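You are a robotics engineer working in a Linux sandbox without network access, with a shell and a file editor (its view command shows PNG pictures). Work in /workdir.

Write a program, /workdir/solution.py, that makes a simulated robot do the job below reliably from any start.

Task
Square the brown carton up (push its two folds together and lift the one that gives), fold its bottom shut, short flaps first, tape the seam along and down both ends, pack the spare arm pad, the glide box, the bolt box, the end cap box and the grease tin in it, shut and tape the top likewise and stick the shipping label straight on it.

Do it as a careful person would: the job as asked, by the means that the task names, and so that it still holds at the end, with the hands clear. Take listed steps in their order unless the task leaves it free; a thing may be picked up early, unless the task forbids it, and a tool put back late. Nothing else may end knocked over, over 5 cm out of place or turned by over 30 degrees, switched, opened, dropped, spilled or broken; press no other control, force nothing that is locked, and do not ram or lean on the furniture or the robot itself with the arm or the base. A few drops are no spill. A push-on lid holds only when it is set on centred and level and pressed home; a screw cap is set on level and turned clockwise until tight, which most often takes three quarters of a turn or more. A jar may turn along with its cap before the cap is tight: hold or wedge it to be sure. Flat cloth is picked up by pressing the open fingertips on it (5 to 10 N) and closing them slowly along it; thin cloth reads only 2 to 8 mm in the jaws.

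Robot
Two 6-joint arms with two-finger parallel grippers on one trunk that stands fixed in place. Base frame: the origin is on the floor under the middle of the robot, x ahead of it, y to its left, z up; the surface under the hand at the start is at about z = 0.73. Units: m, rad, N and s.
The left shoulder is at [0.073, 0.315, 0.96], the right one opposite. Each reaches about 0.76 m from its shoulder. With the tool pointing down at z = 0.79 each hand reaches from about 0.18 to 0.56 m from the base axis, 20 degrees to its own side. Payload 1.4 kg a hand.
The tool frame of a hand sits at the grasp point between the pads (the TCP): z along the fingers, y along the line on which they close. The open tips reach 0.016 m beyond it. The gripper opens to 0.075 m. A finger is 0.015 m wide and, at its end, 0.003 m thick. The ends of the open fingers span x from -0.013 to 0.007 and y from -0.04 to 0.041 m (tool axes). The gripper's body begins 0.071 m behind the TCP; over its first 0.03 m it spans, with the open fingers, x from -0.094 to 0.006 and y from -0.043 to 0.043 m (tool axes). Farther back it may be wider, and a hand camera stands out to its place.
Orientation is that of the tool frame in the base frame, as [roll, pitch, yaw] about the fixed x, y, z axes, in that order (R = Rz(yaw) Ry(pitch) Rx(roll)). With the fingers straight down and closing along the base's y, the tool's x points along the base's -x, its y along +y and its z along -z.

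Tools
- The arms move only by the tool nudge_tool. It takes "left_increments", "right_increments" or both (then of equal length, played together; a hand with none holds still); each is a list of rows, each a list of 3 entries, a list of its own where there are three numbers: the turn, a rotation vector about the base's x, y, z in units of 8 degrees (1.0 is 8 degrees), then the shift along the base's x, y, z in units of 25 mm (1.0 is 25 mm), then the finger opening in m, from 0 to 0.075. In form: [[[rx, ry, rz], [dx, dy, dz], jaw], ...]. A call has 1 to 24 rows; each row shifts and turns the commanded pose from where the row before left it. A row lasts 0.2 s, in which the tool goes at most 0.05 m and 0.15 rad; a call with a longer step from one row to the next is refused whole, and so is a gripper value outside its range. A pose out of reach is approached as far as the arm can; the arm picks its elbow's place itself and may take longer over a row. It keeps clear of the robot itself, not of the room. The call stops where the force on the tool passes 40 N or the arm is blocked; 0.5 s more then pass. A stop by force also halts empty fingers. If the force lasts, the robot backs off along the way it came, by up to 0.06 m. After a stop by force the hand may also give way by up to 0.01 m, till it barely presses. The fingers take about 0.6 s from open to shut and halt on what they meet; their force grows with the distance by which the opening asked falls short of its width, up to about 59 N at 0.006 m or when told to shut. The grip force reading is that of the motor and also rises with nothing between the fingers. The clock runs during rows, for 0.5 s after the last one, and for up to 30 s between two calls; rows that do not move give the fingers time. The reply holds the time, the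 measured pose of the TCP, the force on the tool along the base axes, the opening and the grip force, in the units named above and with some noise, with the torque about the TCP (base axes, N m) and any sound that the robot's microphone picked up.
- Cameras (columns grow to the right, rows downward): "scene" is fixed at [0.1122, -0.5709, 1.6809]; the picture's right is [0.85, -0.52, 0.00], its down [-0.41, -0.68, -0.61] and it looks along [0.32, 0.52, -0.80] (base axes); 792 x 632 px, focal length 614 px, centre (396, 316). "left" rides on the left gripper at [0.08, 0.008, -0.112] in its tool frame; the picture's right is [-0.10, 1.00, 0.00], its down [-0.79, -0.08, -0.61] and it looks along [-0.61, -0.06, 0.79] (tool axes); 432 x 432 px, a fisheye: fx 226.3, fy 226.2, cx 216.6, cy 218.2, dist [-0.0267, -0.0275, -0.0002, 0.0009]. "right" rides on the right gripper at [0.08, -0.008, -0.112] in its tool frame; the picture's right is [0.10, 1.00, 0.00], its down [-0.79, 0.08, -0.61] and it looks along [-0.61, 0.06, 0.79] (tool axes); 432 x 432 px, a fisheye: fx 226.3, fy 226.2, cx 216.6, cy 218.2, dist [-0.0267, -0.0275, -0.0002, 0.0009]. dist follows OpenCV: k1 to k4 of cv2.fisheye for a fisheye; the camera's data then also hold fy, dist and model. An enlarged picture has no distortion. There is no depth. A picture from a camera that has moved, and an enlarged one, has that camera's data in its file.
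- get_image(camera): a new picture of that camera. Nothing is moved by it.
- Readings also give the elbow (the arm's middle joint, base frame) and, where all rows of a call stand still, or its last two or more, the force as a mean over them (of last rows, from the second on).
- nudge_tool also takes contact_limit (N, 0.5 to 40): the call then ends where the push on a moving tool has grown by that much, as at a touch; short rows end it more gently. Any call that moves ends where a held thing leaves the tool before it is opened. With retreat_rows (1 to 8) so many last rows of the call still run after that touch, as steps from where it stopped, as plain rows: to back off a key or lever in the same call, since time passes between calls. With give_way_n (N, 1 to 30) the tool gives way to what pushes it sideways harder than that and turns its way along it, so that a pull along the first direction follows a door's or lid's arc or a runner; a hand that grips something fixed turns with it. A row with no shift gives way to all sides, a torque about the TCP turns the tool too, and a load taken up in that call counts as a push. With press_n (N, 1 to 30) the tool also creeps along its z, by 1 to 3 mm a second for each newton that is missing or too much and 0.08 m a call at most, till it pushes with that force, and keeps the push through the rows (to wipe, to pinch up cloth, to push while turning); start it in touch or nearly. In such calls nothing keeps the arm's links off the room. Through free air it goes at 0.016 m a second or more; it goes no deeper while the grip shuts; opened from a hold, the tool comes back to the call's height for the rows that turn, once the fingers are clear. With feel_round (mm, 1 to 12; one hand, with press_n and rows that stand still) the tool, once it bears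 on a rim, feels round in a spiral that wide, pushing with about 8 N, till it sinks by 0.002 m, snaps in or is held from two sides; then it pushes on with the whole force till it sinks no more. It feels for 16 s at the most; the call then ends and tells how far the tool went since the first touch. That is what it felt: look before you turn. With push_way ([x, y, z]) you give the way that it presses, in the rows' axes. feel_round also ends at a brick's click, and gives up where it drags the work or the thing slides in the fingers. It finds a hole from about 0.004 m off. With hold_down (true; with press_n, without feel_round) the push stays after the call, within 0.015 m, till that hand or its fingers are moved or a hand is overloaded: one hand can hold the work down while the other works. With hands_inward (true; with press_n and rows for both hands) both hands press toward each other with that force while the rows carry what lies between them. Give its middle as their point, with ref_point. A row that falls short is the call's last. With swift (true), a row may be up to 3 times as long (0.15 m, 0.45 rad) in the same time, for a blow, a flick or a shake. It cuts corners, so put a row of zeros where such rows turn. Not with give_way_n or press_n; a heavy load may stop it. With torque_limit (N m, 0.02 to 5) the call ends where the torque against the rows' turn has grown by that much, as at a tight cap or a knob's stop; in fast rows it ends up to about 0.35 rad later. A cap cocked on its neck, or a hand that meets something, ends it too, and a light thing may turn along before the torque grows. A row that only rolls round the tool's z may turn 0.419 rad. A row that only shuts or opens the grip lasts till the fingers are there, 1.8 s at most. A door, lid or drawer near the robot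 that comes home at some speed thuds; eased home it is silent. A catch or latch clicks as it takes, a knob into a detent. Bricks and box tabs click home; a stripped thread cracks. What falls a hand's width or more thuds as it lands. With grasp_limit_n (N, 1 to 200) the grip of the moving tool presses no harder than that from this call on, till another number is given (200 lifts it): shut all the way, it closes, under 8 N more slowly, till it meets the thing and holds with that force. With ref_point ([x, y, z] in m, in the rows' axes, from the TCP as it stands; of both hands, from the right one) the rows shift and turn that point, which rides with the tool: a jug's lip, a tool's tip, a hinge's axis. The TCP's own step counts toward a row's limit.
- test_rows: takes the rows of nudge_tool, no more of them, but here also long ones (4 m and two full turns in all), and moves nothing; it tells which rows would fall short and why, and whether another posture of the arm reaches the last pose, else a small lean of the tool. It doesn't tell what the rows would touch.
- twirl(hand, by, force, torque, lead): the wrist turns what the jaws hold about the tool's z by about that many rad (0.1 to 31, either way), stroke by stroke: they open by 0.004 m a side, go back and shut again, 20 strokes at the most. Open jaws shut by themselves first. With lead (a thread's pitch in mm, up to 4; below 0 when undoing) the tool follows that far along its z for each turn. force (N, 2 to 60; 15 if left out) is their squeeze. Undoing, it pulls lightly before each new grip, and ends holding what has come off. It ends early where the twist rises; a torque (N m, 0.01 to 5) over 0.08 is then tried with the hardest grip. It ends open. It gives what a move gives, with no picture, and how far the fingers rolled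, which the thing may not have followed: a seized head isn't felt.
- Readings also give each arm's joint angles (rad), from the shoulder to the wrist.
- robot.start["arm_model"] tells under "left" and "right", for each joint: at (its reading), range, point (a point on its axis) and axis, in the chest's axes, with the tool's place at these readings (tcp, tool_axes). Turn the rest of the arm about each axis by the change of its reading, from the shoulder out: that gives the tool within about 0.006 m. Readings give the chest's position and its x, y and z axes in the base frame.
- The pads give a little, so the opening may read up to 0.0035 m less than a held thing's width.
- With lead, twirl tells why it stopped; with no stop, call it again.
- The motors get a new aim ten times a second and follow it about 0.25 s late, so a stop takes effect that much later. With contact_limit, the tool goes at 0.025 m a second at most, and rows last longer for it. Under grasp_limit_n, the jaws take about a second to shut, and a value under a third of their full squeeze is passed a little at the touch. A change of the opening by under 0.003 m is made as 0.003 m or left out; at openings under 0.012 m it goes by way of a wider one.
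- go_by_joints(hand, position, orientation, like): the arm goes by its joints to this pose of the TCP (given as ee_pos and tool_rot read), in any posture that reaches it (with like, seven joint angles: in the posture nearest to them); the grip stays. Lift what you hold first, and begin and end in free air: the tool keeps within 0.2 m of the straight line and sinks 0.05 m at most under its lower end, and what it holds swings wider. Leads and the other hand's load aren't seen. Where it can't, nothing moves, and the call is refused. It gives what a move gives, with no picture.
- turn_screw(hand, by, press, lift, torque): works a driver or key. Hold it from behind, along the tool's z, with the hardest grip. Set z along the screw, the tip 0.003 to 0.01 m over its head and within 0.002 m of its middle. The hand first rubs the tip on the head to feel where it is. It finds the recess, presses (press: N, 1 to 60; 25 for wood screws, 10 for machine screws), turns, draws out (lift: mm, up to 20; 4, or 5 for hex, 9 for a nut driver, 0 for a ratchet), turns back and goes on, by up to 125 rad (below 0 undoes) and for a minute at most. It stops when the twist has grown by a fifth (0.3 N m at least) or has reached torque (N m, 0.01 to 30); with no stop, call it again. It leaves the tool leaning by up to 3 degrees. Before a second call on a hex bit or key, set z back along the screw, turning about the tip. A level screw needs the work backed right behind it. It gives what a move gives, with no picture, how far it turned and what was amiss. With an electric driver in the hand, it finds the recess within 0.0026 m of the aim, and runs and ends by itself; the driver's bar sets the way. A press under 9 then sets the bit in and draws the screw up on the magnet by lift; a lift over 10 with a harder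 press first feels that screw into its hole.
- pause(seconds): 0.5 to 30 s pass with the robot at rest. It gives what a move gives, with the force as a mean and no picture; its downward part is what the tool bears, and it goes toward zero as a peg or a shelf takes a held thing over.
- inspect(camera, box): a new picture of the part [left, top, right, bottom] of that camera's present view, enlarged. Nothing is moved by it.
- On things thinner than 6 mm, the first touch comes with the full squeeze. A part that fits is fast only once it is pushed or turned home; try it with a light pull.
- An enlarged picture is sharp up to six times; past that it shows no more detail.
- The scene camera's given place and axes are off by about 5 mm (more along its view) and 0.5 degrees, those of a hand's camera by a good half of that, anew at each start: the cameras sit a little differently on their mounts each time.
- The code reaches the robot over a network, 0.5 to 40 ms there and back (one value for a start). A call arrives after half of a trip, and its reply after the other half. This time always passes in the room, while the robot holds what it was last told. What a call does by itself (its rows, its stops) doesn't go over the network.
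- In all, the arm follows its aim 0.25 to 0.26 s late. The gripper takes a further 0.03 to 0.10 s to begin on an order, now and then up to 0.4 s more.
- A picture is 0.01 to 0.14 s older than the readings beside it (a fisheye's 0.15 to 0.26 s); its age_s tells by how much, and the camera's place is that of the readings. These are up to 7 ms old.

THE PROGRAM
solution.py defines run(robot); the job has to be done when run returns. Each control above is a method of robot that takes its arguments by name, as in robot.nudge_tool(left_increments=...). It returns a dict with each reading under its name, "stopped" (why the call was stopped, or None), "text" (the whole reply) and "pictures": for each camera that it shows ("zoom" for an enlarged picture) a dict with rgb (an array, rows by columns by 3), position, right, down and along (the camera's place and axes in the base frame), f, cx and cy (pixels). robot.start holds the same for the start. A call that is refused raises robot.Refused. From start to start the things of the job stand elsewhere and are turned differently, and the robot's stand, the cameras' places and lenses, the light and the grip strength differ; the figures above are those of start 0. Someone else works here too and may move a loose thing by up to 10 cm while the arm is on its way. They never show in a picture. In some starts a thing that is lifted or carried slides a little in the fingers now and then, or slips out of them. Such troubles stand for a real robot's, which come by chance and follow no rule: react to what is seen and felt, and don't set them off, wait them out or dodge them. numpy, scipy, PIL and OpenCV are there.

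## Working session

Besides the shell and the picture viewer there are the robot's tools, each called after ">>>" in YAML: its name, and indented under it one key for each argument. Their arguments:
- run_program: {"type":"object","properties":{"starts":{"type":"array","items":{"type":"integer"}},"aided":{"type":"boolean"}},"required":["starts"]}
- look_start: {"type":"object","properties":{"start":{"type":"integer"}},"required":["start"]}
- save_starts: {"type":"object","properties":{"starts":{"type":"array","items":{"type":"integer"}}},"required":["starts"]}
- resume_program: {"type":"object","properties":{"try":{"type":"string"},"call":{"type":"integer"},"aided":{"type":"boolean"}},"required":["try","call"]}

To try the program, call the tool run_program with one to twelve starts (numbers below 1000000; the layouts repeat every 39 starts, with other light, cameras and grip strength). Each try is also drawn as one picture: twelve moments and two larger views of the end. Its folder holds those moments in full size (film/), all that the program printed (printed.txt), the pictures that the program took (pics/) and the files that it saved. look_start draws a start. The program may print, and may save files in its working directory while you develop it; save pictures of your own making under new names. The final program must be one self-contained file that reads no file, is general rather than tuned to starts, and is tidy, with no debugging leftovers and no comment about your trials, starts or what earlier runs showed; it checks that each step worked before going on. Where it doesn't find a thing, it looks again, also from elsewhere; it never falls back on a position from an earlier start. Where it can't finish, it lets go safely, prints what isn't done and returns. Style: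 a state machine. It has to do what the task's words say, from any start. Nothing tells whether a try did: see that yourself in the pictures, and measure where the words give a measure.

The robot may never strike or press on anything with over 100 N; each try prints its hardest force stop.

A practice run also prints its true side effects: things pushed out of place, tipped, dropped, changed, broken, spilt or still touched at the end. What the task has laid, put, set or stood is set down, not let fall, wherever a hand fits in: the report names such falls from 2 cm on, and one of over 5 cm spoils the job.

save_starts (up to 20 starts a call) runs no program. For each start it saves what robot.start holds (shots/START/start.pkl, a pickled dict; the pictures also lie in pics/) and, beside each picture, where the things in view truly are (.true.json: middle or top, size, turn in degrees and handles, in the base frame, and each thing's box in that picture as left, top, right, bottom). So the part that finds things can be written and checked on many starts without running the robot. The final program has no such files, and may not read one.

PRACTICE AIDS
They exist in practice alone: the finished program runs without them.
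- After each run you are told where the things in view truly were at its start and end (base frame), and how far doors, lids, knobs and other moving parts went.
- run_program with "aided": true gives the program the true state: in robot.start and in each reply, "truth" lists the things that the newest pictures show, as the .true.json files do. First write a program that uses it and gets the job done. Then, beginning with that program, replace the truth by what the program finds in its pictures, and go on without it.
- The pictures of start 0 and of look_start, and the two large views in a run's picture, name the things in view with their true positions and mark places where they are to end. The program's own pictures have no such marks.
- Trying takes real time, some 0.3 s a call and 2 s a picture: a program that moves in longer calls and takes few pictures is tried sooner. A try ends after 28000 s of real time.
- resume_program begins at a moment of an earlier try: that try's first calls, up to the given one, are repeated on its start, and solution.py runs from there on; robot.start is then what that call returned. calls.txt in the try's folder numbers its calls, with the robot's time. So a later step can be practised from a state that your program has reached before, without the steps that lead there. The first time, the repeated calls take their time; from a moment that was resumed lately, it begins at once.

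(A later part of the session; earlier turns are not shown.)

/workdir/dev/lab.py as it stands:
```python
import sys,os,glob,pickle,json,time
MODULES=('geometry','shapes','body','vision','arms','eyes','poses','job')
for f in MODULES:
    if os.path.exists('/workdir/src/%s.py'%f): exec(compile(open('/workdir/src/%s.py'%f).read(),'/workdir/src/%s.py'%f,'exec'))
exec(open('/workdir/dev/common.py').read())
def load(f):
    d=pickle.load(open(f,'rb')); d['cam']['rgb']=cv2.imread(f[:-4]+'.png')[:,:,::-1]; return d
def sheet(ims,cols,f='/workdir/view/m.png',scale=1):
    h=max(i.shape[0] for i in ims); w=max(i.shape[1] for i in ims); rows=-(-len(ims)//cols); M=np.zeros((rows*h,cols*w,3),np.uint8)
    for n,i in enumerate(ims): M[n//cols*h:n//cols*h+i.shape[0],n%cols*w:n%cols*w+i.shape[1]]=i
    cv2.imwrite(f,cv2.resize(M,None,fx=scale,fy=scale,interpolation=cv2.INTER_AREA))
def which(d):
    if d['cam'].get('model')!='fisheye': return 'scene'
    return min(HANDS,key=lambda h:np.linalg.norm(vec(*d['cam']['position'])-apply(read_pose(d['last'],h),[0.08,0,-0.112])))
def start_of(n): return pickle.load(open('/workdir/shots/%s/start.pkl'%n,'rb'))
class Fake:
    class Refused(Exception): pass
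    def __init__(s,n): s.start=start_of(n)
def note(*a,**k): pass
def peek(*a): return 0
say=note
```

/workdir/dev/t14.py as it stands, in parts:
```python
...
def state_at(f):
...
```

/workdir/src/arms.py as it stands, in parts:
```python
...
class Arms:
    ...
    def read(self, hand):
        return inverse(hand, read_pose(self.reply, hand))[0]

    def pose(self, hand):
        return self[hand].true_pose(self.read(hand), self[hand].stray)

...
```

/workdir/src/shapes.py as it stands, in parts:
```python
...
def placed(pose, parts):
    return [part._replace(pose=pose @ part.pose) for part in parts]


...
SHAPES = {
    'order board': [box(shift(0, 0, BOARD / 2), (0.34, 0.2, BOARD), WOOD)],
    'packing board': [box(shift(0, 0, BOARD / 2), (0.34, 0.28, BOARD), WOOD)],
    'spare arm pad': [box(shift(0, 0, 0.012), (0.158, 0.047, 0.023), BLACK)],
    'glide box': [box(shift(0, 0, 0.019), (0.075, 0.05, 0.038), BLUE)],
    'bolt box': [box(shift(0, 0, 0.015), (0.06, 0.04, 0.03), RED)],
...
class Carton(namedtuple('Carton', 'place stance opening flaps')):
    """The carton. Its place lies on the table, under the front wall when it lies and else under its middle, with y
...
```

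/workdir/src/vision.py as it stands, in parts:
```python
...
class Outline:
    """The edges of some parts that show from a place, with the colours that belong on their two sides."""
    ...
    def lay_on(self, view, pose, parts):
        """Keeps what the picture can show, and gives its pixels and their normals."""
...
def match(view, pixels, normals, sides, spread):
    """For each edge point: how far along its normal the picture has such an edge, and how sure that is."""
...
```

View /workdir/view/m.png

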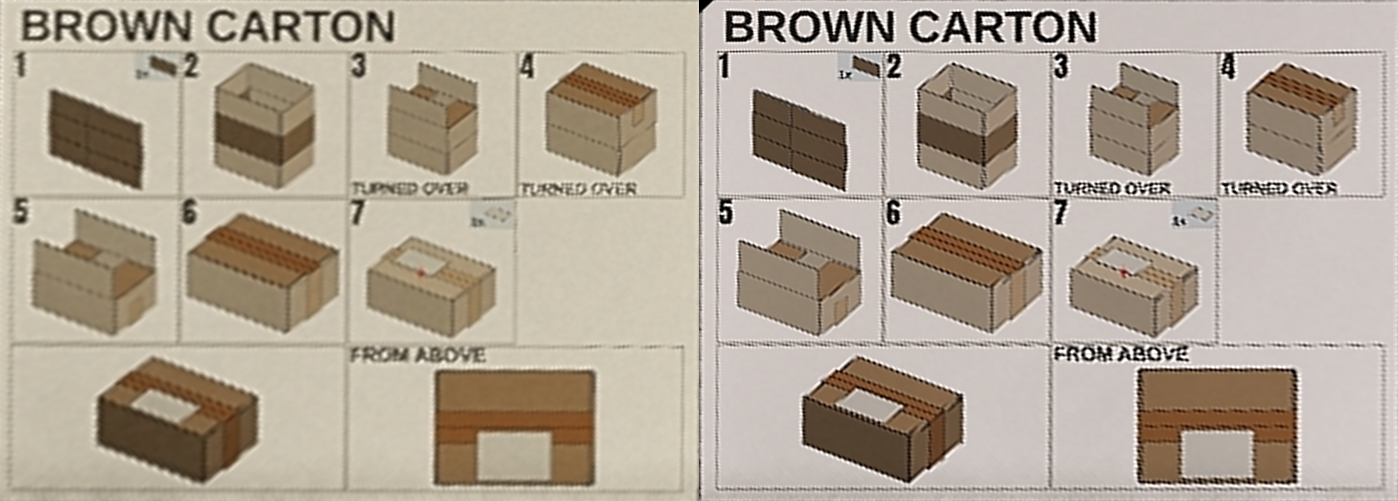

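```bash
cd /workdir; dev/g 078_start1 '== stand_up' 190 | head -42
```

```text
147 == stand_up t=178
151 carton met [0.63] at 0.546 -0.015 1 open 85 flaps 1/0/1/1 err [-0.6 0.5 0.2] -0.3 tilt 0 open 85.4 bot 1/0/0/0
158    pinch l dp [ 3 -1 1] F [-2.2 0.2 1. ] jaw 2.9
158    pinch r dp [ 1 -1 -1] F [-3. -0.3 2.5] jaw 3.2
159    carried l dp [ 5 -1 -1] F [-0.7 -0.1 0.3] jaw 2.9
159    carried r dp [3 0 0] F [-0.4 0.2 -0.1] jaw 3.2
160    carried T[0.453 -0.021 0.889] a[0.65 -0.01 -0.76] b0 tilt -1 open 89.2 bot 1/1/0/0 F [-1 0 0] [0 0 0]
167    carried l dp [3 1 3] F [-0.6 -0.6 -1.8] jaw 2.9
167    carried r dp [1 2 5] F [-0.7 -0.6 0.1] jaw 2.9
168    carried T[0.426 -0.018 0.867] a[0.02 -0.00 -1.00] b51 tilt -1 open 90.5 bot 1/-0/0/1 F [-1 -1 -2] [-1 -1 0]
173 carton met [0.61] at 0.422 -0.016 51 flaps 3/-0/-1/1 err [-2.8 1.1 0.9] 0.2 tilt -0 open 90.3 bot 1/-0/0/1
173 == fold_short t=220
177 carton met [0.65] at 0.423 -0.016 51 open 91 flaps 3/-0/-1/1 err [-2. 2. 0.7] -0.4 tilt 0 open 90.3 bot 1/-0/0/1
182    bend 141 145 T[0.428 -0.013 0.866] b52 tilt -0 open 87.8 bot -1/143/-2/139 F [-2 2 -1] [ 2 -1 -3]
184    bend 151 153 T[0.428 -0.013 0.866] b52 tilt -0 open 87.8 bot -1/154/-2/148 F [-2 2 -1] [ 2 -1 -1]
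186    held T[0.428 -0.012 0.866] b52 tilt 0 open 87.8 bot -1/153/-1/152 F [-2 2 -1] [ 2 -1 -2]
191 carton met [0.57] at 0.425 -0.010 52 flaps -0/90/-2/90 err [-1.4 1.9 0.9] -0.1 tilt 0 open 87.7 bot -1/99/-1/100
191 == fold_long t=272
195 carton met [0.51] at 0.424 -0.007 51 flaps -2/89/-2/90 err [-2.2 5.1 0.7] -0.8 tilt -0 open 87.7 bot -1/99/-1/100
199    stroke 34 10 tips 27 9 T[0.429 -0.011 0.866] b55 tilt 0 open 87.7 bot 10/99/22/98 F [-3 -6 -4] [2 3 0]
204    stroke 30 50 tips 27 50 T[0.430 -0.012 0.866] b55 tilt -0 open 87.7 bot 48/98/20/97 F [-2 -4 -4] [ 3 3 -3]
207    stroke 50 52 tips 40 54 T[0.423 -0.017 0.866] b57 tilt -0 open 88.8 bot 56/93/26/93 top 4/0/1/-0 F [-3 -5 -5] [ 3 2 -2]
210    stroke 90 90 tips 76 97 T[0.419 -0.026 0.866] a[0.00 0.01 -1.00] b57 tilt 0 open 87.8 bot 90/93/31/92 top 11/0/1/-0 F [-3 -5 -8] [ 2 4 -7]
215 carton met [0.28 0.46] at 0.410 -0.025 63 flaps 53/90/52/90 err [-2.7 5. 0.6] -0.2 tilt 0 open 87.7 bot 53/93/16/92
215 == tape t=311
220 find met [0.42 0.53] gun at 0.381 -0.475 0.770 43 err -1.6 -1.4 -1.2 mm 0.5 deg
231 held met [0.23 0.23 0.22 0.08 0.06] moved [ 1. -0.8 -0.7] turned [ 0. -1.7 -0.3] gun at 0.604 -0.118 1.023 12 err 2.1 -0.8 2.0 mm -41.0 deg
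232    TROUBLE tape can't make out how the gun sits in the jaws T[0.392 -0.103 0.866] b83 tilt -0 open 87.7 bot 53/93/16/92 F [ 1 -1 0] [ 0 -1 1]
240 held met [0.27 0.26 0.26 0.09 0.05] moved [ 1.4 -0.8 0.3] turned [-0. -1. -0.4] gun at 0.600 -0.118 1.029 -1 err 1.8 0.6 0.3 mm -49.1 deg
240 carton met [0.10 0.22] at 0.400 -0.065 83 flaps 53/90/64/90 err [10.1 26.5 0.9] -15.7 tilt 0 open 87.7 bot 53/93/16/92
241    TROUBLE tape can't make out the carton T[0.389 -0.092 0.866] b99 tilt 0 open 87.7 bot 53/93/16/92 F [ 2 -1 -2] [ 0 -1 1]
```

```bash
cd /workdir; for s in 0 10 13 16; do echo "--- $s"; dev/g 078_start$s '== stand_up' 190 | grep -E 'stroke|== fold_long|taped|held met' | head -12 | sed -E 's/T\[([0-9. -]*)\]/\1/' | cut -c1-150; done
```

```text
--- 0
173 == fold_long t=259
181    stroke 34 10 tips 29 9 0.431 0.007 0.866 b57 tilt -0 open 87.7 bot 11/98/25/98 F [-4 -5 -3] [ 2 4 -1]
186    stroke 30 50 tips 27 51 0.432 0.008 0.866 b58 tilt 0 open 87.7 bot 50/97/22/97 F [-3 -3 -3] [ 2 4 -3]
189    stroke 50 52 tips 41 54 0.425 0.004 0.866 b60 tilt 0 open 89.5 bot 56/93/28/92 F [-2 -6 -5] [ 2 3 -3]
192    stroke 90 90 tips 93 93 0.427 0.007 0.866 b60 F [-1 -1 -5] [ 1 2 -6]
213 held met [0.59] moved [ 1.6 -1. 3.3] turned [ 0.2 0.2 -0.9] gun at 0.613 -0.093 1.028 -33 err 4.7 0.5 0.2 mm -31.0 deg
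220 held met [0.53] moved [ 0.6 -0.2 -1.1] turned [0. 0.5 0. ] gun at 0.613 -0.095 1.029 -40 err 3.6 -1.4 -0.2 mm -39.4 deg
249 held met [0.29 0.34 0.24 0.12 0.05] moved [-1.5 -0.4 -5.3] turned [ 0.2 -3.9 -0.1] gun at 0.450 -0.001 1.076 -0 err 2.7 -0.8 0.5 mm 23.5 deg
276 taped rips 18 snaps 1
284 held met [0.25 0.26 0.23 0.11 0.14] moved [-0.2 0.1 -4.5] turned [ 0. -3.6 0.4] gun at 0.373 -0.444 0.819 48 err -0.7 -0.2 2.8 mm 0.7 deg
360 held met [0.61] moved [2.9 0. 1. ] turned [0.1 1.1 0.2] spare arm pad at 0.406 0.057 0.944 144 err 2.0 2.2 0.2 mm -0.5 deg
406 held met [0.73] moved [-4.4 -0.4 0.2] turned [-0.2 8.4 0.1] glide box at 0.354 0.010 0.934 -37 err -1.6 3.0 4.6 mm 0.1 deg
--- 10
180 == fold_long t=265
188    stroke 34 10 tips 30 10 0.438 -0.038 0.866 b49 tilt 0 open 87.7 bot 9/97/26/97 F [-4 -4 -3] [2 3 1]
193    stroke 30 50 tips 28 51 0.438 -0.037 0.866 b50 tilt -0 open 87.7 bot 47/97/23/96 F [-3 -3 -3] [ 3 4 -4]
196    stroke 50 52 tips 39 53 0.431 -0.039 0.866 b51 tilt -0 open 89.9 bot 52/94/27/93 top 4/0/0/0 F [-4 -5 -4] [ 3 3 -3]
199    stroke 90 90 tips 95 94 0.433 -0.037 0.866 b51 F [-1 -1 -5] [ 1 1 -5]
222 held met [0.43 0.43 0.47 0.39 0.08] moved [ 1.5 -0.8 -2.4] turned [ 0.3 -1.1 -0.8] gun at 0.598 -0.169 1.016 -37 err -3.4 1.2 3.0 mm 42.3 deg
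229 held met [0.64] moved [0.2 0.1 1. ] turned [ 0.2 1. -0.1] gun at 0.598 -0.169 1.019 -54 err -2.6 0.0 2.0 mm -3.4 deg
258 held met [0.48] moved [-0.4 -0. 1.7] turned [-0.1 -0.5 -0.3] gun at 0.462 -0.050 1.077 -46 err -2.8 1.5 0.6 mm 2.1 deg
291 taped rips 18 snaps 1
299 held met [0.32 0.31 0.32 0.09 0.22] moved [-0.9 0.4 -2. ] turned [-0.1 -0.1 0.5] gun at 0.360 -0.525 0.822 36 err 0.5 -1.9 5.1 mm 0.1 deg
374 held met [0.66] moved [-0.4 1.5 3.2] turned [0.1 0.7 0.5] spare arm pad at 0.411 0.003 0.944 137 err 4.5 2.2 -1.6 mm 0.7 deg
397 held met [0.77] moved [-0.2 0.8 0.7] turned [ 0. -0.3 -0.2] glide box at 0.363 -0.050 0.935 138 err 4.8 -1.8 -0.1 mm -0.6 deg
--- 13
181 == fold_long t=267
189    stroke 34 10 tips 29 9 0.428 -0.042 0.866 b51 tilt 0 open 87.7 bot 10/94/25/93 F [-4 -5 -3] [ 2 4 -1]
194    stroke 30 50 tips 27 50 0.428 -0.041 0.866 b51 tilt 0 open 87.7 bot 48/94/22/93 F [-3 -4 -4] [ 3 4 -4]
197    stroke 50 52 tips 40 52 0.422 -0.042 0.866 b51 tilt 0 open 90.6 bot 52/94/32/93 top 3/0/1/-0 F [-3 -6 -5] [ 3 4 -3]
200    stroke 90 90 tips 94 93 0.424 -0.040 0.866 b51 F [-1 -2 -6] [ 1 2 -6]
222 held met [0.31 0.31 0.25 0.07 0.09] moved [ 2. -1.2 -0.9] turned [ 0.3 -3. -0.5] gun at 0.595 -0.172 1.016 20 err 6.1 0.9 3.5 mm -12.7 deg
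229 held met [0.35 0.32 0.32 0.06 0.08] moved [ 1.1 0.1 -3.4] turned [-0.2 0.3 0. ] gun at 0.593 -0.174 1.020 15 err 4.1 -2.6 2.5 mm -13.1 deg
258 held met [0.25 0.26 0.27 0.08 0.04] moved [ 0.5 -0.3 5.1] turned [-0.2 2.5 -0.3] gun at 0.452 -0.057 1.076 -63 err 3.3 -2.9 -1.2 mm -24.1 deg
286 taped rips 13 snaps 2
294 held met [0.26 0.24 0.20 0.07 0.04] moved [-1.4 0.8 -2.8] turned [ 0. -2.7 0.6] gun at 0.355 -0.514 0.817 37 err 3.1 0.3 4.5 mm 1.0 deg
375 held met [0.71] moved [-0.4 1.5 3.1] turned [0. 1.5 0.4] spare arm pad at 0.416 0.013 0.944 138 err 4.9 3.9 0.1 mm -0.5 deg
400 held met [0.77] moved [-3.1 1. -0. ] turned [ 0. -0.6 0.3] glide box at 0.364 -0.035 0.945 -40 err 5.5 2.7 2.8 mm 0.5 deg
--- 16
173 == fold_long t=259
181    stroke 34 10 tips 30 9 0.430 -0.041 0.866 b54 tilt 0 open 87.7 bot 11/98/25/97 F [-3 -5 -3] [3 2 1]
186    stroke 30 50 tips 29 51 0.428 -0.041 0.866 b54 tilt 0 open 87.7 bot 50/96/21/95 F [-3 -3 -3] [ 3 2 -2]
189    stroke 50 52 tips 41 53 0.424 -0.043 0.866 b54 tilt 0 open 89.2 bot 54/94/30/90 top 3/0/0/-0 F [-2 -6 -5] [ 3 2 -2]
192    stroke 90 90 tips 95 93 0.426 -0.041 0.866 b54 F [-1 -2 -6] [ 1 1 -5]
215 held met [0.36 0.35 0.35 0.34 0.10] moved [ 0.8 -0.9 2.2] turned [-0.1 -2.3 -0.2] gun at 0.605 -0.154 1.026 20 err 5.2 1.9 -0.3 mm -9.6 deg
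222 held met [0.36 0.34 0.36 0.34 0.08] moved [ 0.1 0.2 -4.4] turned [ 0.2 -1.2 -0.4] gun at 0.604 -0.157 1.026 24 err 3.9 -0.8 0.4 mm -5.7 deg
251 held met [0.26 0.22 0.21 0.17 0.09] moved [ 0.2 -0. -3.7] turned [-0.1 -0.3 0.4] gun at 0.455 -0.057 1.078 -40 err 1.3 -1.9 1.2 mm 2.2 deg
279 taped rips 17 snaps 1
287 held met [0.44 0.42 0.43 0.07 0.05] moved [-0.6 -0.8 0.2] turned [-0.1 -2.4 -0.7] gun at 0.430 -0.523 0.816 41 err 0.2 0.7 5.5 mm 0.7 deg
369 held met [0.74] moved [-1.4 0.6 -0.6] turned [-0.1 1.2 0.1] spare arm pad at 0.414 0.042 0.950 143 err 4.2 3.5 -0.7 mm -0.7 deg
394 held met [0.58] moved [-0.6 0.4 -0.6] turned [-0.1 0. 0.1] glide box at 0.363 -0.003 0.935 -37 err 4.4 2.7 -1.0 mm -0.0 deg
```

```bash
cd /workdir; awk '/== tape/{f=1} f' runs/078_start13/log.txt | sed '/== lay_gun/q' | grep -E 'roll|carton|taped' | sed -E 's/ +roll at//; s/heard//; s/steer //' | cut -c1-120 | tr -s ' ' ; dev/g 078_start13 '== lay_gun' 150 | grep -vE '  (set|up|down)' | tail -n +6 | grep -vE 'find met \[0.[5-9]|held met \[0.[5-9]' | head -50
```

```text
222 carton met [0.58] at 0.421 -0.038 50 open 90 flaps 55/89/51/89 err [-1.2 2.4 0.8] -0.5 tilt 0 open 90.1 bot 53/94/54
229 carton met [0.54] at 0.421 -0.038 51 open 90 flaps 90/90/90/90 err [-1.5 2. 0.8] -0.2 tilt 0 open 89.7 bot 90/94/90/
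233 [ -3. -139. -0.] 1 F [ 1.3 3.2 -1.5] 
234 [ -3. -135. -1.] 3 F [ 1.3 6.1 -1. ] 
235 [ 1. -134. 11.] 2 F [ 1.1 6. -1. ] rip
236 [ 1. -135. 20.] 2 F [ 1. 6. -0.9] 
237 [ 2. -135. 31.] 1 F [ 1. 5.9 -1.2] 
238 [ 2. -135. 39.] 0 F [ 0.3 5.9 -0.7] rip
239 [ 1. -135. 51.] 0 F [ 0.4 5.9 -0.5] 
240 [ 2. -127. 63.] -1 F [ 1.1 0.4 -3.2] rip
241 [ -2. -129. 69.] 0 F [ 0.1 -0. -0.5] 
242 [ -3. -113. 67.] 1 F [-0.1 -0. 0.3] 
243 [ -8. -106. 62.] 5 F [ 1.1 0.8 -8.2] 
244 [ -4. -96. 62.] 7 F [ 1.1 0.8 -8.1] rip
245 [ -1. -85. 62.] 8 F [ 0.6 0.8 -7.5] 
246 [ -0. -76. 63.] 8 F [ 0.8 0.8 -7.8] rip
247 [ 1. -65. 63.] 7 F [ 0.1 0.8 -7. ] 
248 [ 1. -55. 63.] 7 F [ 0.5 0.7 -7.5] rip
249 [ 0. -44. 63.] 7 F [ 0.3 0.7 -7.2] 
250 [ 0. -34. 63.] 7 F [ 0.3 0.7 -7.2] rip
251 [ -0. -24. 63.] 7 F [ 0.5 0.7 -7.5] rip
252 [ -1. -14. 63.] 7 F [ 0.5 0.8 -7.3] 
253 [-0. -3. 63.] 7 F [ 0.5 0.7 -7.3] rip
258 carton met [0.40 0.41] at 0.424 -0.038 50 open 90 flaps 91/90/92/90 err [2.3 1.3 0.8] -0.6 tilt 0 open 89.7 bot 90/9
261 [-4. 14. 62.] 10 F [ 1.1 0.2 -7.9] 
262 [ 0. 22. 62.] 10 F [ 0.7 0.3 -7.4] rip
263 [ 2. 31. 63.] 8 F [-0.2 0.5 -6.3] 
264 [ 2. 42. 63.] 7 F [-0.3 0.4 -6. ] 
265 [ 2. 51. 62.] 6 F [-1.1 0.8 -4.9] 
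266 [ 4. 55. 61.] 4 F [-1. 1.3 -5.5] 
267 [ 5. 64. 62.] 2 F [-2.8 2.2 -4. ] 
268 [ 3. 78. 62.] 0 F [-1.2 1.2 -5.9] 
269 [ 3. 87. 62.] -1 F [-2.1 1.8 -4.9] 
270 [ 2. 98. 63.] -2 F [-2.1 1.9 -5.3] 
271 [ 1. 110. 64.] -3 F [-1.6 1.7 -5.2] snap, rip
272 [ -1. 144. 34.] -2 F [-1. 0.2 -1.9] 
273 [ 2. 127. 54.] -3 F [-1.7 0.4 2.3] 
274 [ -5. 128. 63.] -1 F [-1.2 0.9 1.3] 
275 [ -3. 137. 52.] 1 F [-0.3 0.5 1. ] 
276 [ -2. 135. 43.] 2 F [-0.5 0.3 0.4] 
277 [ -5. 124. 44.] 4 F [-0.8 -1.4 1.1] 
278 [ -5. 122. 45.] 7 F [-0.3 -4.7 0.2] rip
279 [ -4. 122. 38.] 9 F [ 1. -5.6 -0.6] 
280 [ -2. 122. 27.] 10 F [ 0.9 -5.7 -0.9] rip
281 [ -0. 123. 18.] 10 F [ 0.8 -5.6 -0.9] 
282 [ -2. 123. 7.] 11 F [ 1.4 -6.1 -1.2] 
283 [ 0. 122. -4.] 11 F [ 0.8 -6. -1.6] 
284 [ 3. 122. 1.] 9 F [ 0.2 -4.7 -1.2] 
285 [ 3. 122. 1.] 8 F [ 0.2 -4.6 -1.3] 
286 [ 3. 122. 2.] 6 F [ 0.5 -4.8 -1.8] snap
286 taped rips 13 snaps 2
287 [ 6. 154. 14.] 3 F [-0.8 0.3 0.1] 
308 carton met [0.40 0.38] at 0.424 -0.036 50 flaps 93/90/94/90 err [0.4 3. 0.7] -1.4
324 carton met [0.42 0.35 0.43 0.32] at 0.417 -0.052 46 flaps 1/-1/0/-0 err [2. 0.9 0.7] -1.0
324 == fetch_board t=459
329 carton met [0.47] at 0.417 -0.051 46 flaps 0/-0/-3/0 err [2.4 2.2 0.6] -1.2
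343 carton met [0.44 0.44] at 0.377 0.001 49 flaps 1/-0/-2/-0 err [2.6 1.1 0.7] -1.4
360 find met [0.15 0.49] order board at 0.424 0.288 0.732 4 err -1.9 5.4 1.9 mm -0.1 deg
360 == pack t=502
363 find met [0.27 0.53] spare arm pad at 0.355 0.258 0.744 94 err 2.2 2.7 1.9 mm 0.2 deg
366 find met [0.45] spare arm pad at 0.355 0.257 0.744 94 err 2.3 1.5 1.9 mm 0.1 deg
375 carton met [0.67] at 0.373 0.005 51 flaps 1/-0/-1/-1 err [-1.2 4.6 0.8] 0.8
386 find met [0.44 0.44] spare arm pad at 0.414 0.019 0.738 142 err 2.6 2.6 -2.4 mm -0.1 deg
387 == pack t=538
390 find met [0.39 0.52] glide box at 0.546 0.254 0.740 -87 err 2.0 3.5 -2.4 mm -0.5 deg
400 carton met [0.57] at 0.380 0.006 52 flaps 1/-0/-1/-0 err [0.9 4.2 0.9] 0.5
410 find met [0.46] glide box at 0.363 -0.026 0.738 -39 err 1.5 3.4 2.3 mm -0.3 deg
411 == pack t=573
414 find met [0.49] bolt box at 0.454 0.240 0.744 -86 err 5.2 -0.3 1.7 mm 0.2 deg
422 carton met [0.54] at 0.376 0.001 51 flaps -1/0/-1/0 err [0.5 3.4 0.9] -0.6
431 find met [0.21 0.11] bolt box at 0.396 0.026 0.762 141 err -1.3 2.2 1.0 mm 0.0 deg
432    TROUBLE pack can't make out the bolt box T[0.376 -0.002 0.782] b-128 F [0 0 1] [ 1 1 -4]
439 find met [0.26 0.17] bolt box at 0.399 0.026 0.762 141 err 0.8 2.2 1.1 mm -0.1 deg
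447 carton met [0.55] at 0.379 0.009 51 flaps -3/0/-3/-1 err [0.8 5.6 0.9] 0.0
457 find met [0.28 0.30] bolt box at 0.400 0.036 0.764 140 err 0.0 5.6 2.8 mm -0.1 deg
458 == pack t=649
471 carton met [0.52] at 0.378 0.006 50 flaps -0/0/-2/-1 err [-0. 2.8 0.9] -0.2
481 find met [0.25 0.47] end cap box at 0.357 -0.019 0.779 -39 err -0.1 4.0 5.3 mm -0.9 deg
482 == pack t=686
495 carton met [0.51] at 0.377 0.005 50 flaps -1/1/-2/-1 err [-0.7 2.4 0.9] -0.7
505 find met [0.36 0.39] grease tin at 0.398 0.032 0.794 -40 err 0.4 3.6 3.4 mm 89.1 deg
506 == return_board t=721
523 carton met [0.46] at 0.380 0.007 49 flaps -2/1/-4/0 err [1.8 3.5 0.6] -1.1
538 carton met [0.46] at 0.456 -0.046 50 flaps -0/-0/-6/0 err [3. 1.5 0.7] -1.4
538 == fold_short t=754
542 carton met [0.37 0.43] at 0.457 -0.049 53 flaps -0/-0/-5/0 err [ 3.2 -1.4 0.7] 0.8
547    bend 140 146 T[0.454 -0.048 0.783] b-128 top -0/141/-2/138 F [-2 2 -2] [ 3 -2 -2]
549    bend 156 148 T[0.454 -0.048 0.783] b-128 top -0/141/-2/154 F [-2 2 -1] [ 2 -2 -3]
551    held T[0.454 -0.048 0.782] b-128 top -0/141/-2/155 F [-2 2 0] [ 3 -2 -4]
556 carton met [0.46] at 0.454 -0.045 52 flaps 1/91/-0/89 err [0.5 2.3 0.9] 0.2 top -0/86/-2/94
557    TROUBLE fold_short a short flap springs up too far T[0.454 -0.048 0.782] b-128 top -0/86/-2/94 F [0 0 0] [0 0 0]
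565 carton met [0.42 0.40] at 0.457 -0.049 52 flaps 1/32/-1/87 err [ 3.4 -1.6 0.8] 0.4 top -0/86/-2/94
570    bend 150 146 T[0.454 -0.048 0.783] b-128 top -0/141/-2/148 F [-3 2 0] [ 3 -1 -3]
572    bend 151 148 T[0.454 -0.048 0.782] b-128 top -0/141/-2/148 F [-3 2 0] [ 3 -2 -4]
574    held T[0.454 -0.048 0.783] b-128 top -0/141/-2/150 F [-2 2 0] [ 3 -1 -5]
579 carton met [0.44 0.43] at 0.454 -0.045 52 flaps 1/92/-0/88 err [0.6 2.3 0.9] 0.3 top -0/86/-1/94
580    TROUBLE fold_short a short flap springs up too far T[0.454 -0.048 0.782] b-128 top -0/86/-1/94 F [ 0 0 -1] [ 1 0 -1]
```

```bash
cd /workdir; for s in 0 10 16; do echo "--- $s"; grep -E 'roll at' runs/078_start$s/log.txt | sed -n '22,36p' | sed -E 's/^[0-9]+ +roll at//; s/heard//; s/steer //; s/\.  */ /g' | tr -s ' ' | tr '\n' '|'; echo; done; grep -E '^(259|26[0-9]|27[0-3]) +!' runs/078_start13/log.txt | cut -c1-200; ls runs/078_start13/film | tr '\n' ' '; grep -E '^ *(258|26[0-9]|27[0-3])[ :.]' runs/078_start13/calls.txt | cut -c1-60 | head -3; cat dev/t14.py dev/t24.py
```

```text
--- 0
 [ 6 20 65.] 6 F [-0.3 -0 -6.9] rip| [ 1 27 65.] 5 F [ 0.7 -0 -7.9] | [-0 34 65.] 5 F [ 0.9 0 -8.1] | [ 0 43 66.] 5 F [ 1.7 -0.3 -8.8] rip| [ 1 52 66.] 5 F [ 1.5 -0.2 -8.5] | [ 1 61 66.] 4 F [ 0.6 0.2 -7.2] rip| [ 0 70 66.] 4 F [-0.2 0.7 -5.9] | [ 5 81 66.] 1 F [ 0.4 0.2 -7.5] rip| [ 5 90 66.] -1 F [-0.3 0.7 -6.8] | [ 3 101 66.] -2 F [ 0.3 0.2 -7.4] rip| [ 2 109 66.] -4 F [-0.5 1 -6.6] | [-21 138 14.] 7 F [-0.3 0.1 -1.6] | [ 10 120 65.] 2 F [-1 0.3 0.8] | [ 2 129 65.] 1 F [-1.2 0.9 1.2] | [ 2 137 52.] 0 F [-1.2 1.1 1.4] |
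--- 10
 [ 0 14 64.] 8 F [ 2.2 0.2 -9.2] | [-0 23 64.] 8 F [ 2.4 0.1 -9.3] rip| [-1 34 64.] 9 F [ 2.6 -0.2 -9.3] | [ 0 43 64.] 9 F [ 1.8 -0.1 -8.1] rip| [ 0 56 65.] 9 F [ 2.6 -0.6 -8.9] | [ 4 62 63.] 7 F [ 0.4 0.3 -6.4] rip| [ 6 71 63.] 4 F [-0.9 1 -5 ] | [ 4 85 63.] 1 F [ 0 0.4 -5.9] rip| [ 4 94 63.] 0 F [-0.5 0.8 -5.3] | [ 2 104 63.] -2 F [-0.6 0.9 -5.3] rip| [ 2 112 63.] -2 F [-1.1 1.5 -4.9] | [ -2 143 37.] -2 F [-0.3 -0.2 -2.9] | [ 3 127 60.] -3 F [-0.3 -0.5 0.6] | [ -4 130 65.] -1 F [-0.6 0.5 1.2] | [ 1 138 59.] -1 F [-1.1 1 1.3] |
--- 16
 [-2 11 65.] 7 F [ 1.8 0.3 -9 ] | [-1 18 65.] 7 F [ 1.6 0.3 -8.6] | [-0 29 65.] 7 F [ 1.4 0.3 -8.2] rip| [ 0 39 65.] 7 F [ 0.8 0.4 -7.4] | [ 1 49 65.] 7 F [ 1 0.3 -7.4] rip| [ 1 62 65.] 6 F [ 1.2 -0.1 -7.6] rip| [ 6 67 63.] 3 F [ 0 0.7 -6.7] | [ 6 79 63.] 0 F [-0.7 1.1 -5.8] | [ 5 90 63.] -2 F [-0.9 1.2 -5.7] rip| [ 2 101 63.] -3 F [-1.1 1.3 -5.3] | [ 1 110 63.] -4 F [-0.5 1 -6.2] rip| [ -1 141 40.] -3 F [-0 -0.4 -3.9] | [ 0 127 59.] -3 F [ 0.4 -0.9 0.1] | [ -7 128 64.] 0 F [0 0.3 0.6] | [ -1 136 54.] 1 F [-0.5 1 1.4] |
262    ! nudge_tool {'heard': 'rip'}
271    ! nudge_tool {'heard': 'snap, rip'}
00_0s.png 01_27s.png 02_72s.png 03_95s.png 04_138s.png 05_176s.png 06_275s.png 07_358s.png 08_498s.png 09_616s.png 10_804s.png 11_885s.png 258 374.9 s get_image
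260 380.0 s nudge_tool
261 381.1 s nudge_tool
exec(open('/workdir/dev/lab.py').read())
def note(tag,met=None,**k): METS.append(np.round(met,2))
def state_at(f):
  R=os.path.dirname(f)+'/'; n=int(R.split('start')[1][:-1]); d=pickle.load(open(f,'rb')); st=d['state']
  j=Job(Fake(n%39 if n%39<20 else 0)); E=j.eyes; E.__dict__.update(st['eyes']); E.carton=Carton(*st['carton'])
  for h in HANDS: j.arms[h].__dict__.update(st['arms'][h]); j.arms[h].held=st['held'][h] and Held(*st['held'][h])
  js=[(g,json.load(open(g))) for g in sorted(glob.glob(R+'pics/*.json')) if 'true' not in g]; V=[]
  for cam,call,meta,reply in d['views']:
    g=min(js,key=lambda g:np.abs(np.subtract(g[1]['position'],meta['position'])).sum()+abs(g[1]['f']-meta['f'])+abs(g[1]['cx']-meta['cx'])+abs(g[1]['age_s']-meta['age_s']))[0]
    rgb=cv2.imread(g[:-5]+'.png')[:,:,::-1]; j.arms.reply=dict(reply); V.append(E.view_of(cam,dict(meta,rgb=rgb))); V[-1].rgb=rgb
  return j,V,st
if __name__=='__main__':
 for f in sorted(glob.glob('/workdir/runs/0[67][1689]*/n*_carton.pkl'))[int(sys.argv[1])::2]:
  st=pickle.load(open(f,'rb'))['state']; c=Carton(*st['carton'])
  if c.stance!=ON_FLAPS or c.flaps[1]<1 or len(pickle.load(open(f,'rb'))['views'])<3 or st['held']['right']: continue
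  j,V,st=state_at(f); METS=[]; t=time.time(); long=c.flaps[0]>0.15 or c.flaps[2]>0.15
  if long: j.eyes.carton=c._replace(flaps=vec(50,90,50,90)*DEG)
  a=j.eyes.find_flaps(V,[0,2] if long else [1,3],(10,30,50) if long else (10,50,90))
  print(f[14:-11],'LS'[1-long],(j.eyes.carton.flaps/DEG).round(),'true',[round(st['box'][2].get((w,-1),-99)) for w in WALLS],*METS,'%.1fs'%(time.time()-t),flush=True)
__name__='x'
exec(open('/workdir/dev/t14.py').read())
j,V,st=state_at(sys.argv[1]); c=j.eyes.carton._replace(flaps=np.array(eval(sys.argv[2]))*DEG)
sheet([cv2.resize(draw(v,v.rgb,c.parts()),(560,560)) for v in V],3)
```

```bash
cd /workdir; cat >> dev/lab.py <<'E'
def draw(v,rgb,parts,others=()):
    im=cv2.resize(np.ascontiguousarray(rgb[...,::-1]),None,fx=2,fy=2,interpolation=cv2.INTER_CUBIC)
    m=cv2.resize(v.free,None,fx=2,fy=2,interpolation=cv2.INTER_NEAREST)==0; im[m]=(im[m]*0.6+(60,0,0)).astype(np.uint8)
    if parts:
        o=Outline(v.pose[:3,3],v.focal[0],parts,list(others),0.006); px,n=o.lay_on(v,v.pose,parts)
        if len(px):
            off,sure=match(v,px,n,o.sides,1.3)
            for p,a,s in zip(px,off,sure): cv2.circle(im,tuple((2*p+0.5).astype(int).tolist()),2,(0,255,0) if s>.4 and abs(a)<1.5 else (0,0,255),-1)
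    return im
E
cat > dev/o <<'E'
#!/usr/bin/env python3
# o size cols RUN/nNNNN[:plain] ...: what was found, over the pictures of a note
__name__='x'
exec(open('/workdir/dev/t14.py').read())
ims=[]; s=int(sys.argv[1])
for a in sys.argv[3:]:
    a,_,o=a.partition(':'); f=sorted(glob.glob('/workdir/runs/'+a+'*.pkl'))[-1]; j,V,st=state_at(f); d=pickle.load(open(f,'rb'))
    name=d['thing'][0] if d['thing'] else 'carton'
    parts=[] if 'p' in o else placed(d['thing'][1],SHAPES[name]) if d['thing'] else Carton(*d['found']).parts()
    for k,v in enumerate(V):
        if any(c.isdigit() for c in o) and str(k) not in o: continue
        im=draw(v,v.rgb,parts,j.eyes.parts(name)); ims.append(cv2.resize(im,None,fx=s/max(im.shape),fy=s/max(im.shape),interpolation=cv2.INTER_AREA))
sheet(ims,int(sys.argv[2]))
E
chmod +x dev/o; grep -n "def draw" dev/common.py | head -2; dev/o 500 3 078_start13/n0308:p 078_start10/n0313:p0 078_start1/n0231 2>&1 | tail -3; ls runs/078_start10/n03[01]*
```

```text
30:def draw(view,rgb,parts,k=1,col=(0,255,0),im=None,others=[]):
    a,_,o=a.partition(':'); f=sorted(glob.glob('/workdir/runs/'+a+'*.pkl'))[-1]; j,V,st=state_at(f); d=pickle.load(open(f,'rb'))
                              ~~~~~~~~~~~~~~~~~~~~~~~~~~~~~~~~~~~~~~~~~~~~~^^^^
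IndexError: list index out of range
runs/078_start10/n0306_find.pkl
runs/078_start10/n0308_carton.pkl
runs/078_start10/n0312_carton.pkl
```

View /workdir/view/m.png

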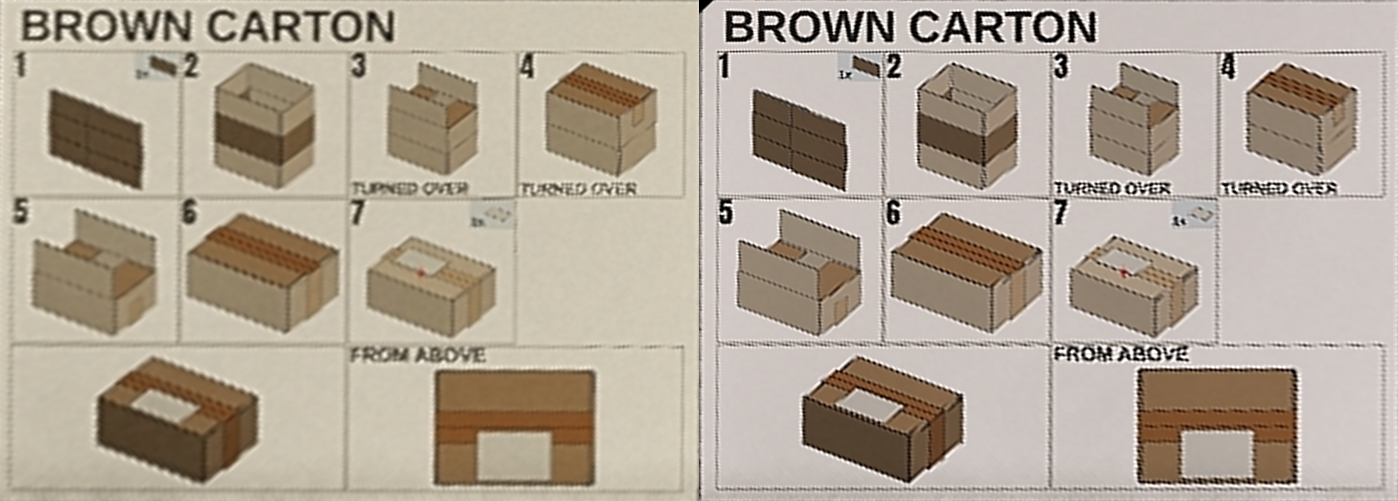

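```bash
cd /workdir; sed -i 's/^def draw(v,rgb,parts,others=()):/def draw2(v,rgb,parts,others=()):/' dev/lab.py; sed -i 's/im=draw(/im=draw2(/' dev/o; ls runs/078_start13/n03[01]*; dev/o 500 3 078_start13/n0308:p01 078_start10/n0312:p0 078_start1/n0231 2>&1 | tail -3
```

```text
runs/078_start13/n0302_find.pkl
runs/078_start13/n0304_carton.pkl
runs/078_start13/n0308_carton.pkl
```

View /workdir/view/m.png

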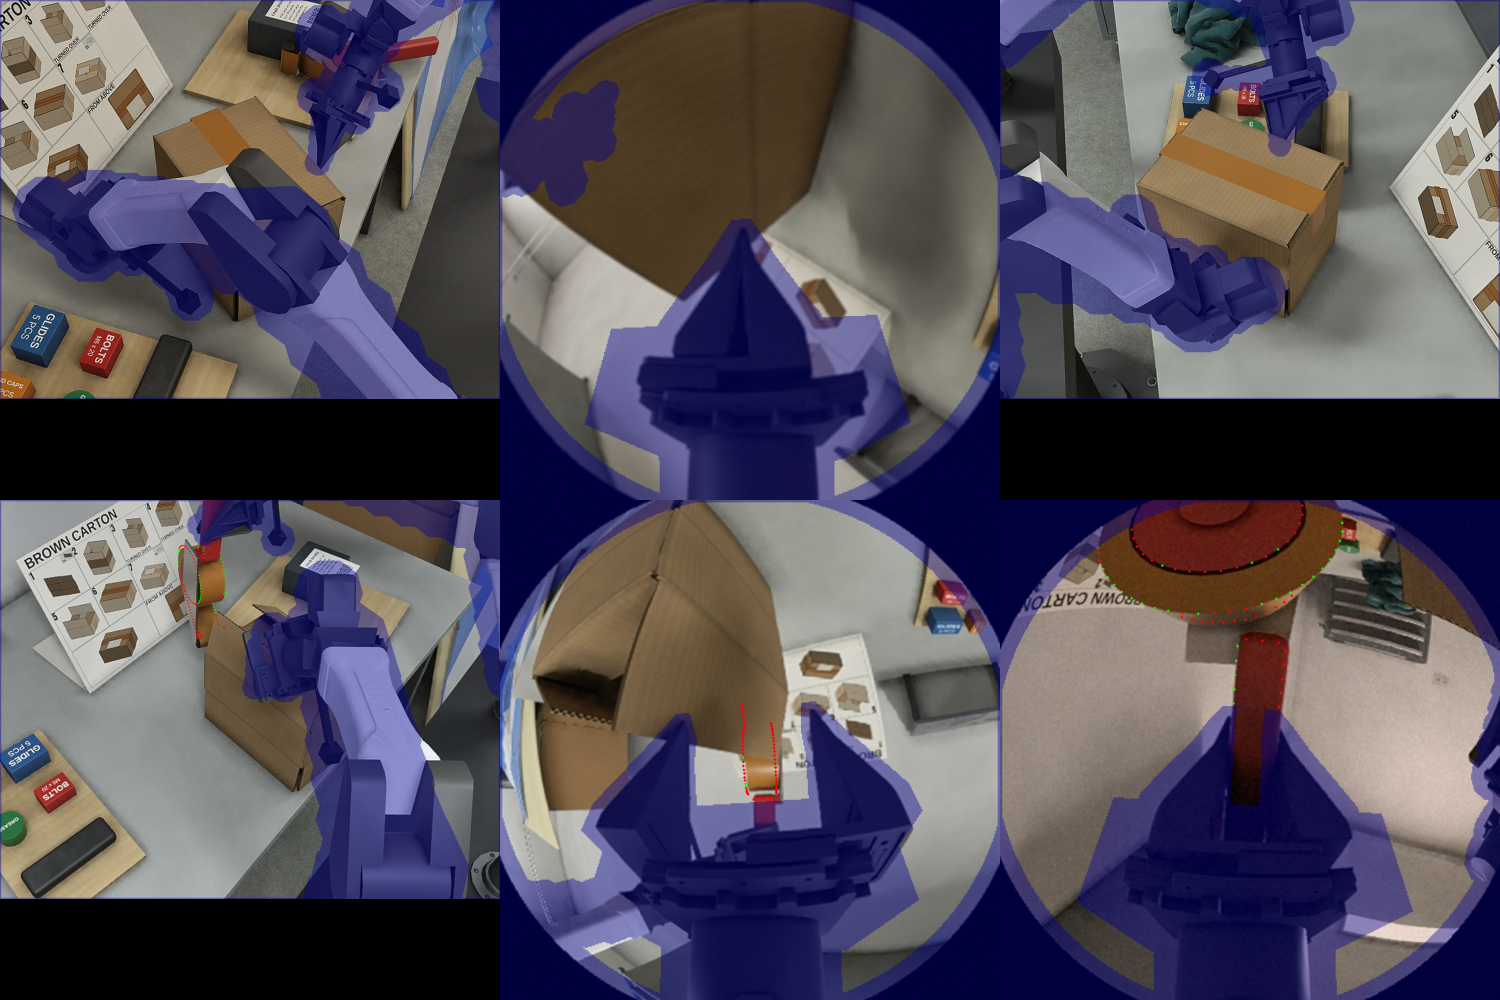

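```bash
cd /workdir; dev/g 078_start0 '== fetch_board' 170 | grep -vE 'find met \[0.[5-9]|carton met \[0.[5-9]..? at 0.3' | head -48; echo ---; dev/g 078_start16 '== fetch_board' 170 | grep -E 'board|TROUBLE'
```

```text
313 == fetch_board t=448
318 carton met [0.53] at 0.416 0.008 55 flaps 2/-1/2/1 err [ 1.5 -0.4 0.6] -0.4 tilt -0 open 88.7 bot 90/91/90/91
331 carton met [0.43 0.44] at 0.372 0.040 54 flaps 1/-1/3/0 err [1.5 2. 0.6] 0.3 tilt 0 open 88.7 bot 90/91/90/90
347 == pack t=487
351 find met [0.47] spare arm pad at 0.322 0.366 0.743 89 err 1.0 0.4 0.5 mm -0.1 deg
360 held met [0.61] moved [2.9 0. 1. ] turned [0.1 1.1 0.2] spare arm pad at 0.406 0.057 0.944 144 err 2.0 2.2 0.2 mm -0.5 deg
368    set l dp [0 0 2] F [ 0.2 -0.1 -0.9] jaw 49.6
372 == pack t=527
384    ! nudge_tool {'stopped': 'stopped in row 6 (left hand): the held thing left the tool; the commanded pose is now the measured one', 'stopped in row 6 (left hand)': 
385    TROUBLE pack stopped in row 6 (left hand): the held thing left the tool; the commanded pose is now the measured one T[0.375 0.042 0.782] b-126 tilt -0 open 88.7 bo
394 find met [0.01 0.48] glide box at 0.555 0.230 0.734 -77 err 3.1 4.5 -2.0 mm -2.5 deg
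397 find met [0.47] glide box at 0.562 0.227 0.735 -75 err 10.3 2.2 -1.4 mm -0.1 deg
406 held met [0.73] moved [-4.4 -0.4 0.2] turned [-0.2 8.4 0.1] glide box at 0.354 0.010 0.934 -37 err -1.6 3.0 4.6 mm 0.1 deg
413    set l dp [-1 2 3] F [ 0.2 -0.3 -1.2] jaw 49.3
417 == pack t=594
420 find met [0.47] bolt box at 0.439 0.322 0.742 -90 err 3.0 1.9 0.1 mm -0.3 deg
429 held met [0.82] moved [-0.6 -0.1 0.3] turned [-0. -1.5 -0.1] bolt box at 0.402 0.065 0.942 144 err 3.7 1.7 1.8 mm 0.3 deg
429 carton met [0.45 0.46] at 0.375 0.045 54 flaps -2/-0/1/1 err [1.1 4.2 1. ] -0.5 tilt -0 open 88.7 bot 90/90/90/90
437    set l dp [-3 0 3] F [ 0.3 0.1 -0.9] jaw 39.4
440 find met [0.28 0.25] bolt box at 0.392 0.072 0.762 144 err -2.5 3.3 1.1 mm -0.4 deg
441 == pack t=634
454 held met [0.51] moved [-8.5 -1. 0.4] turned [ 0.1 2. -0.2] end cap box at 0.356 0.012 0.925 -36 err -3.6 5.2 8.0 mm 0.5 deg
454 carton met [0.49] at 0.378 0.042 54 flaps -3/-1/1/2 err [4.5 1.6 0.9] 0.0 tilt 0 open 88.7 bot 90/90/90/90
462    set l dp [ 3 -2 7] F [ 0.2 -0.3 -3.3] jaw 39.1
465 find met [0.41 0.29] end cap box at 0.366 0.011 0.776 -36 err -2.8 1.3 2.1 mm 0.1 deg
466 == pack t=673
479 held met [0.73] moved [-0. -0.4 0.6] turned [-0. -0.9 0. ] grease tin at 0.403 0.063 0.944 9 err 2.5 -0.3 0.4 mm -89.1 deg
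479 carton met [0.48] at 0.373 0.043 55 flaps -2/-2/0/1 err [-1.2 2.4 1. ] 0.5 tilt -0 open 88.7 bot 90/90/90/90
487    set l dp [-4 2 1] F [ 0.4 -0.1 0.1] jaw 51.0
490 find met [0.40 0.37] grease tin at 0.389 0.075 0.792 10 err -1.4 1.7 1.2 mm 89.7 deg
491 == return_board t=710
523 carton met [0.46] at 0.451 0.007 59 flaps -1/-2/0/-0 err [1.7 0.7 0.7] -0.5 tilt 0 open 88.6 bot 90/90/90/90
523 == fold_short t=745
527 carton met [0.52] at 0.449 0.006 60 open 91 flaps 0/-2/0/-0 err [-0.4 0.4 0.7] 0.5 tilt 0 open 88.6 bot 90/90/90/90
532    bend 141 172 T[0.440 0.010 0.782] b-120 tilt -0 open 88.6 bot 90/90/90/90 top 0/38/-2/134 F [-2 2 -2] [ 6 4 -19]
534    bend 159 171 T[0.440 0.010 0.783] b-120 tilt 0 open 88.6 bot 90/90/90/90 top 0/38/-2/151 F [-2 1 0] [ 6 4 -18]
536    held T[0.440 0.010 0.782] b-120 tilt -0 open 88.6 bot 90/90/90/90 top 0/37/-2/152 F [-2 1 0] [ 6 4 -19]
541 carton met [0.25 0.49] at 0.394 0.025 58 flaps 1/90/0/90 err [-1.2 1.9 0.9] 0.3 tilt 0 open 88.6 bot 90/90/90/90 top 0/20/-2/93
542    TROUBLE fold_short a short flap springs up too far T[0.396 0.023 0.782] b-122 tilt 0 open 88.6 bot 90/90/90/90 top 0/20/-2/93 F [ 1 -2 -3] [ 2 3 -4]
550 carton met [0.42 0.42] at 0.396 0.025 57 flaps 2/63/0/90 err [0.6 1.7 0.6] -1.0 tilt -0 open 88.6 bot 90/90/90/90 top 0/20/-2/93
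564 carton met [0.41 0.42] at 0.458 0.007 57 flaps 1/63/1/90 err [1.7 2.8 0.6] 1.0 tilt -0 open 88.6 bot 90/90/90/90 top 0/20/-1/93
568 carton met [0.47] at 0.455 0.002 57 open 91 flaps 1/63/0/89 err [-1.2 -1.7 0.8] 0.7 tilt 0 open 88.6 bot 90/90/90/90 top 0/20/-1/93
573    bend 154 136 T[0.441 0.016 0.782] b-125 tilt -0 open 88.6 bot 90/90/90/90 top 0/37/-1/140 F [-2 1 0] [ 4 3 -16]
575    bend 154 187 T[0.441 0.016 0.783] b-125 tilt 0 open 88.6 bot 90/90/90/90 top 0/43/-1/140 F [-2 1 0] [ 4 3 -15]
577    held T[0.441 0.017 0.783] b-125 tilt 0 open 88.6 bot 90/90/90/90 top 0/44/-1/141 F [-2 1 0] [ 4 3 -14]
582 carton met [0.37 0.49] at 0.403 0.039 51 flaps 0/90/0/90 err [-1.3 2.1 0.9] 0.3 tilt 0 open 88.6 bot 90/90/90/90 top 0/24/-1/93
583    TROUBLE fold_short a short flap springs up too far T[0.405 0.037 0.782] b-129 tilt 0 open 88.6 bot 90/90/90/90 top 0/24/-1/93 F [ 1 -1 -2] [ 2 2 -3]
---
317 == fetch_board t=450
318 find met [0.63 0.70] order board at 0.630 0.281 0.728 -10 err 2.1 3.8 -1.8 mm -0.2 deg
340 find met [0.73 0.73] order board at 0.628 0.281 0.728 -10 err 0.0 4.3 -2.2 mm -0.8 deg
355 find met [0.81 0.27] order board at 0.497 0.282 0.728 -12 err 0.4 3.2 -2.1 mm -0.2 deg
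477 == return_board t=682
478 find met [0.00 0.00] order board at 0.497 0.282 0.728 -12 err 0.4 3.2 -2.1 mm -0.2 deg
479    TROUBLE return_board can't make out the order board T[0.375 0.026 0.782] b-127 tilt -0 open 88.7 bot 90/90/90/90 F [1 0 0] [ 1 1 -7]
484 find met [0.00 0.00] order board at 0.497 0.282 0.728 -12 err 0.4 3.2 -2.1 mm -0.2 deg
485    TROUBLE return_board can't make out the order board T[0.375 0.026 0.782] b-127 tilt -0 open 88.7 bot 90/90/90/90 F [ 0 0 -1] [0 0 2]
```

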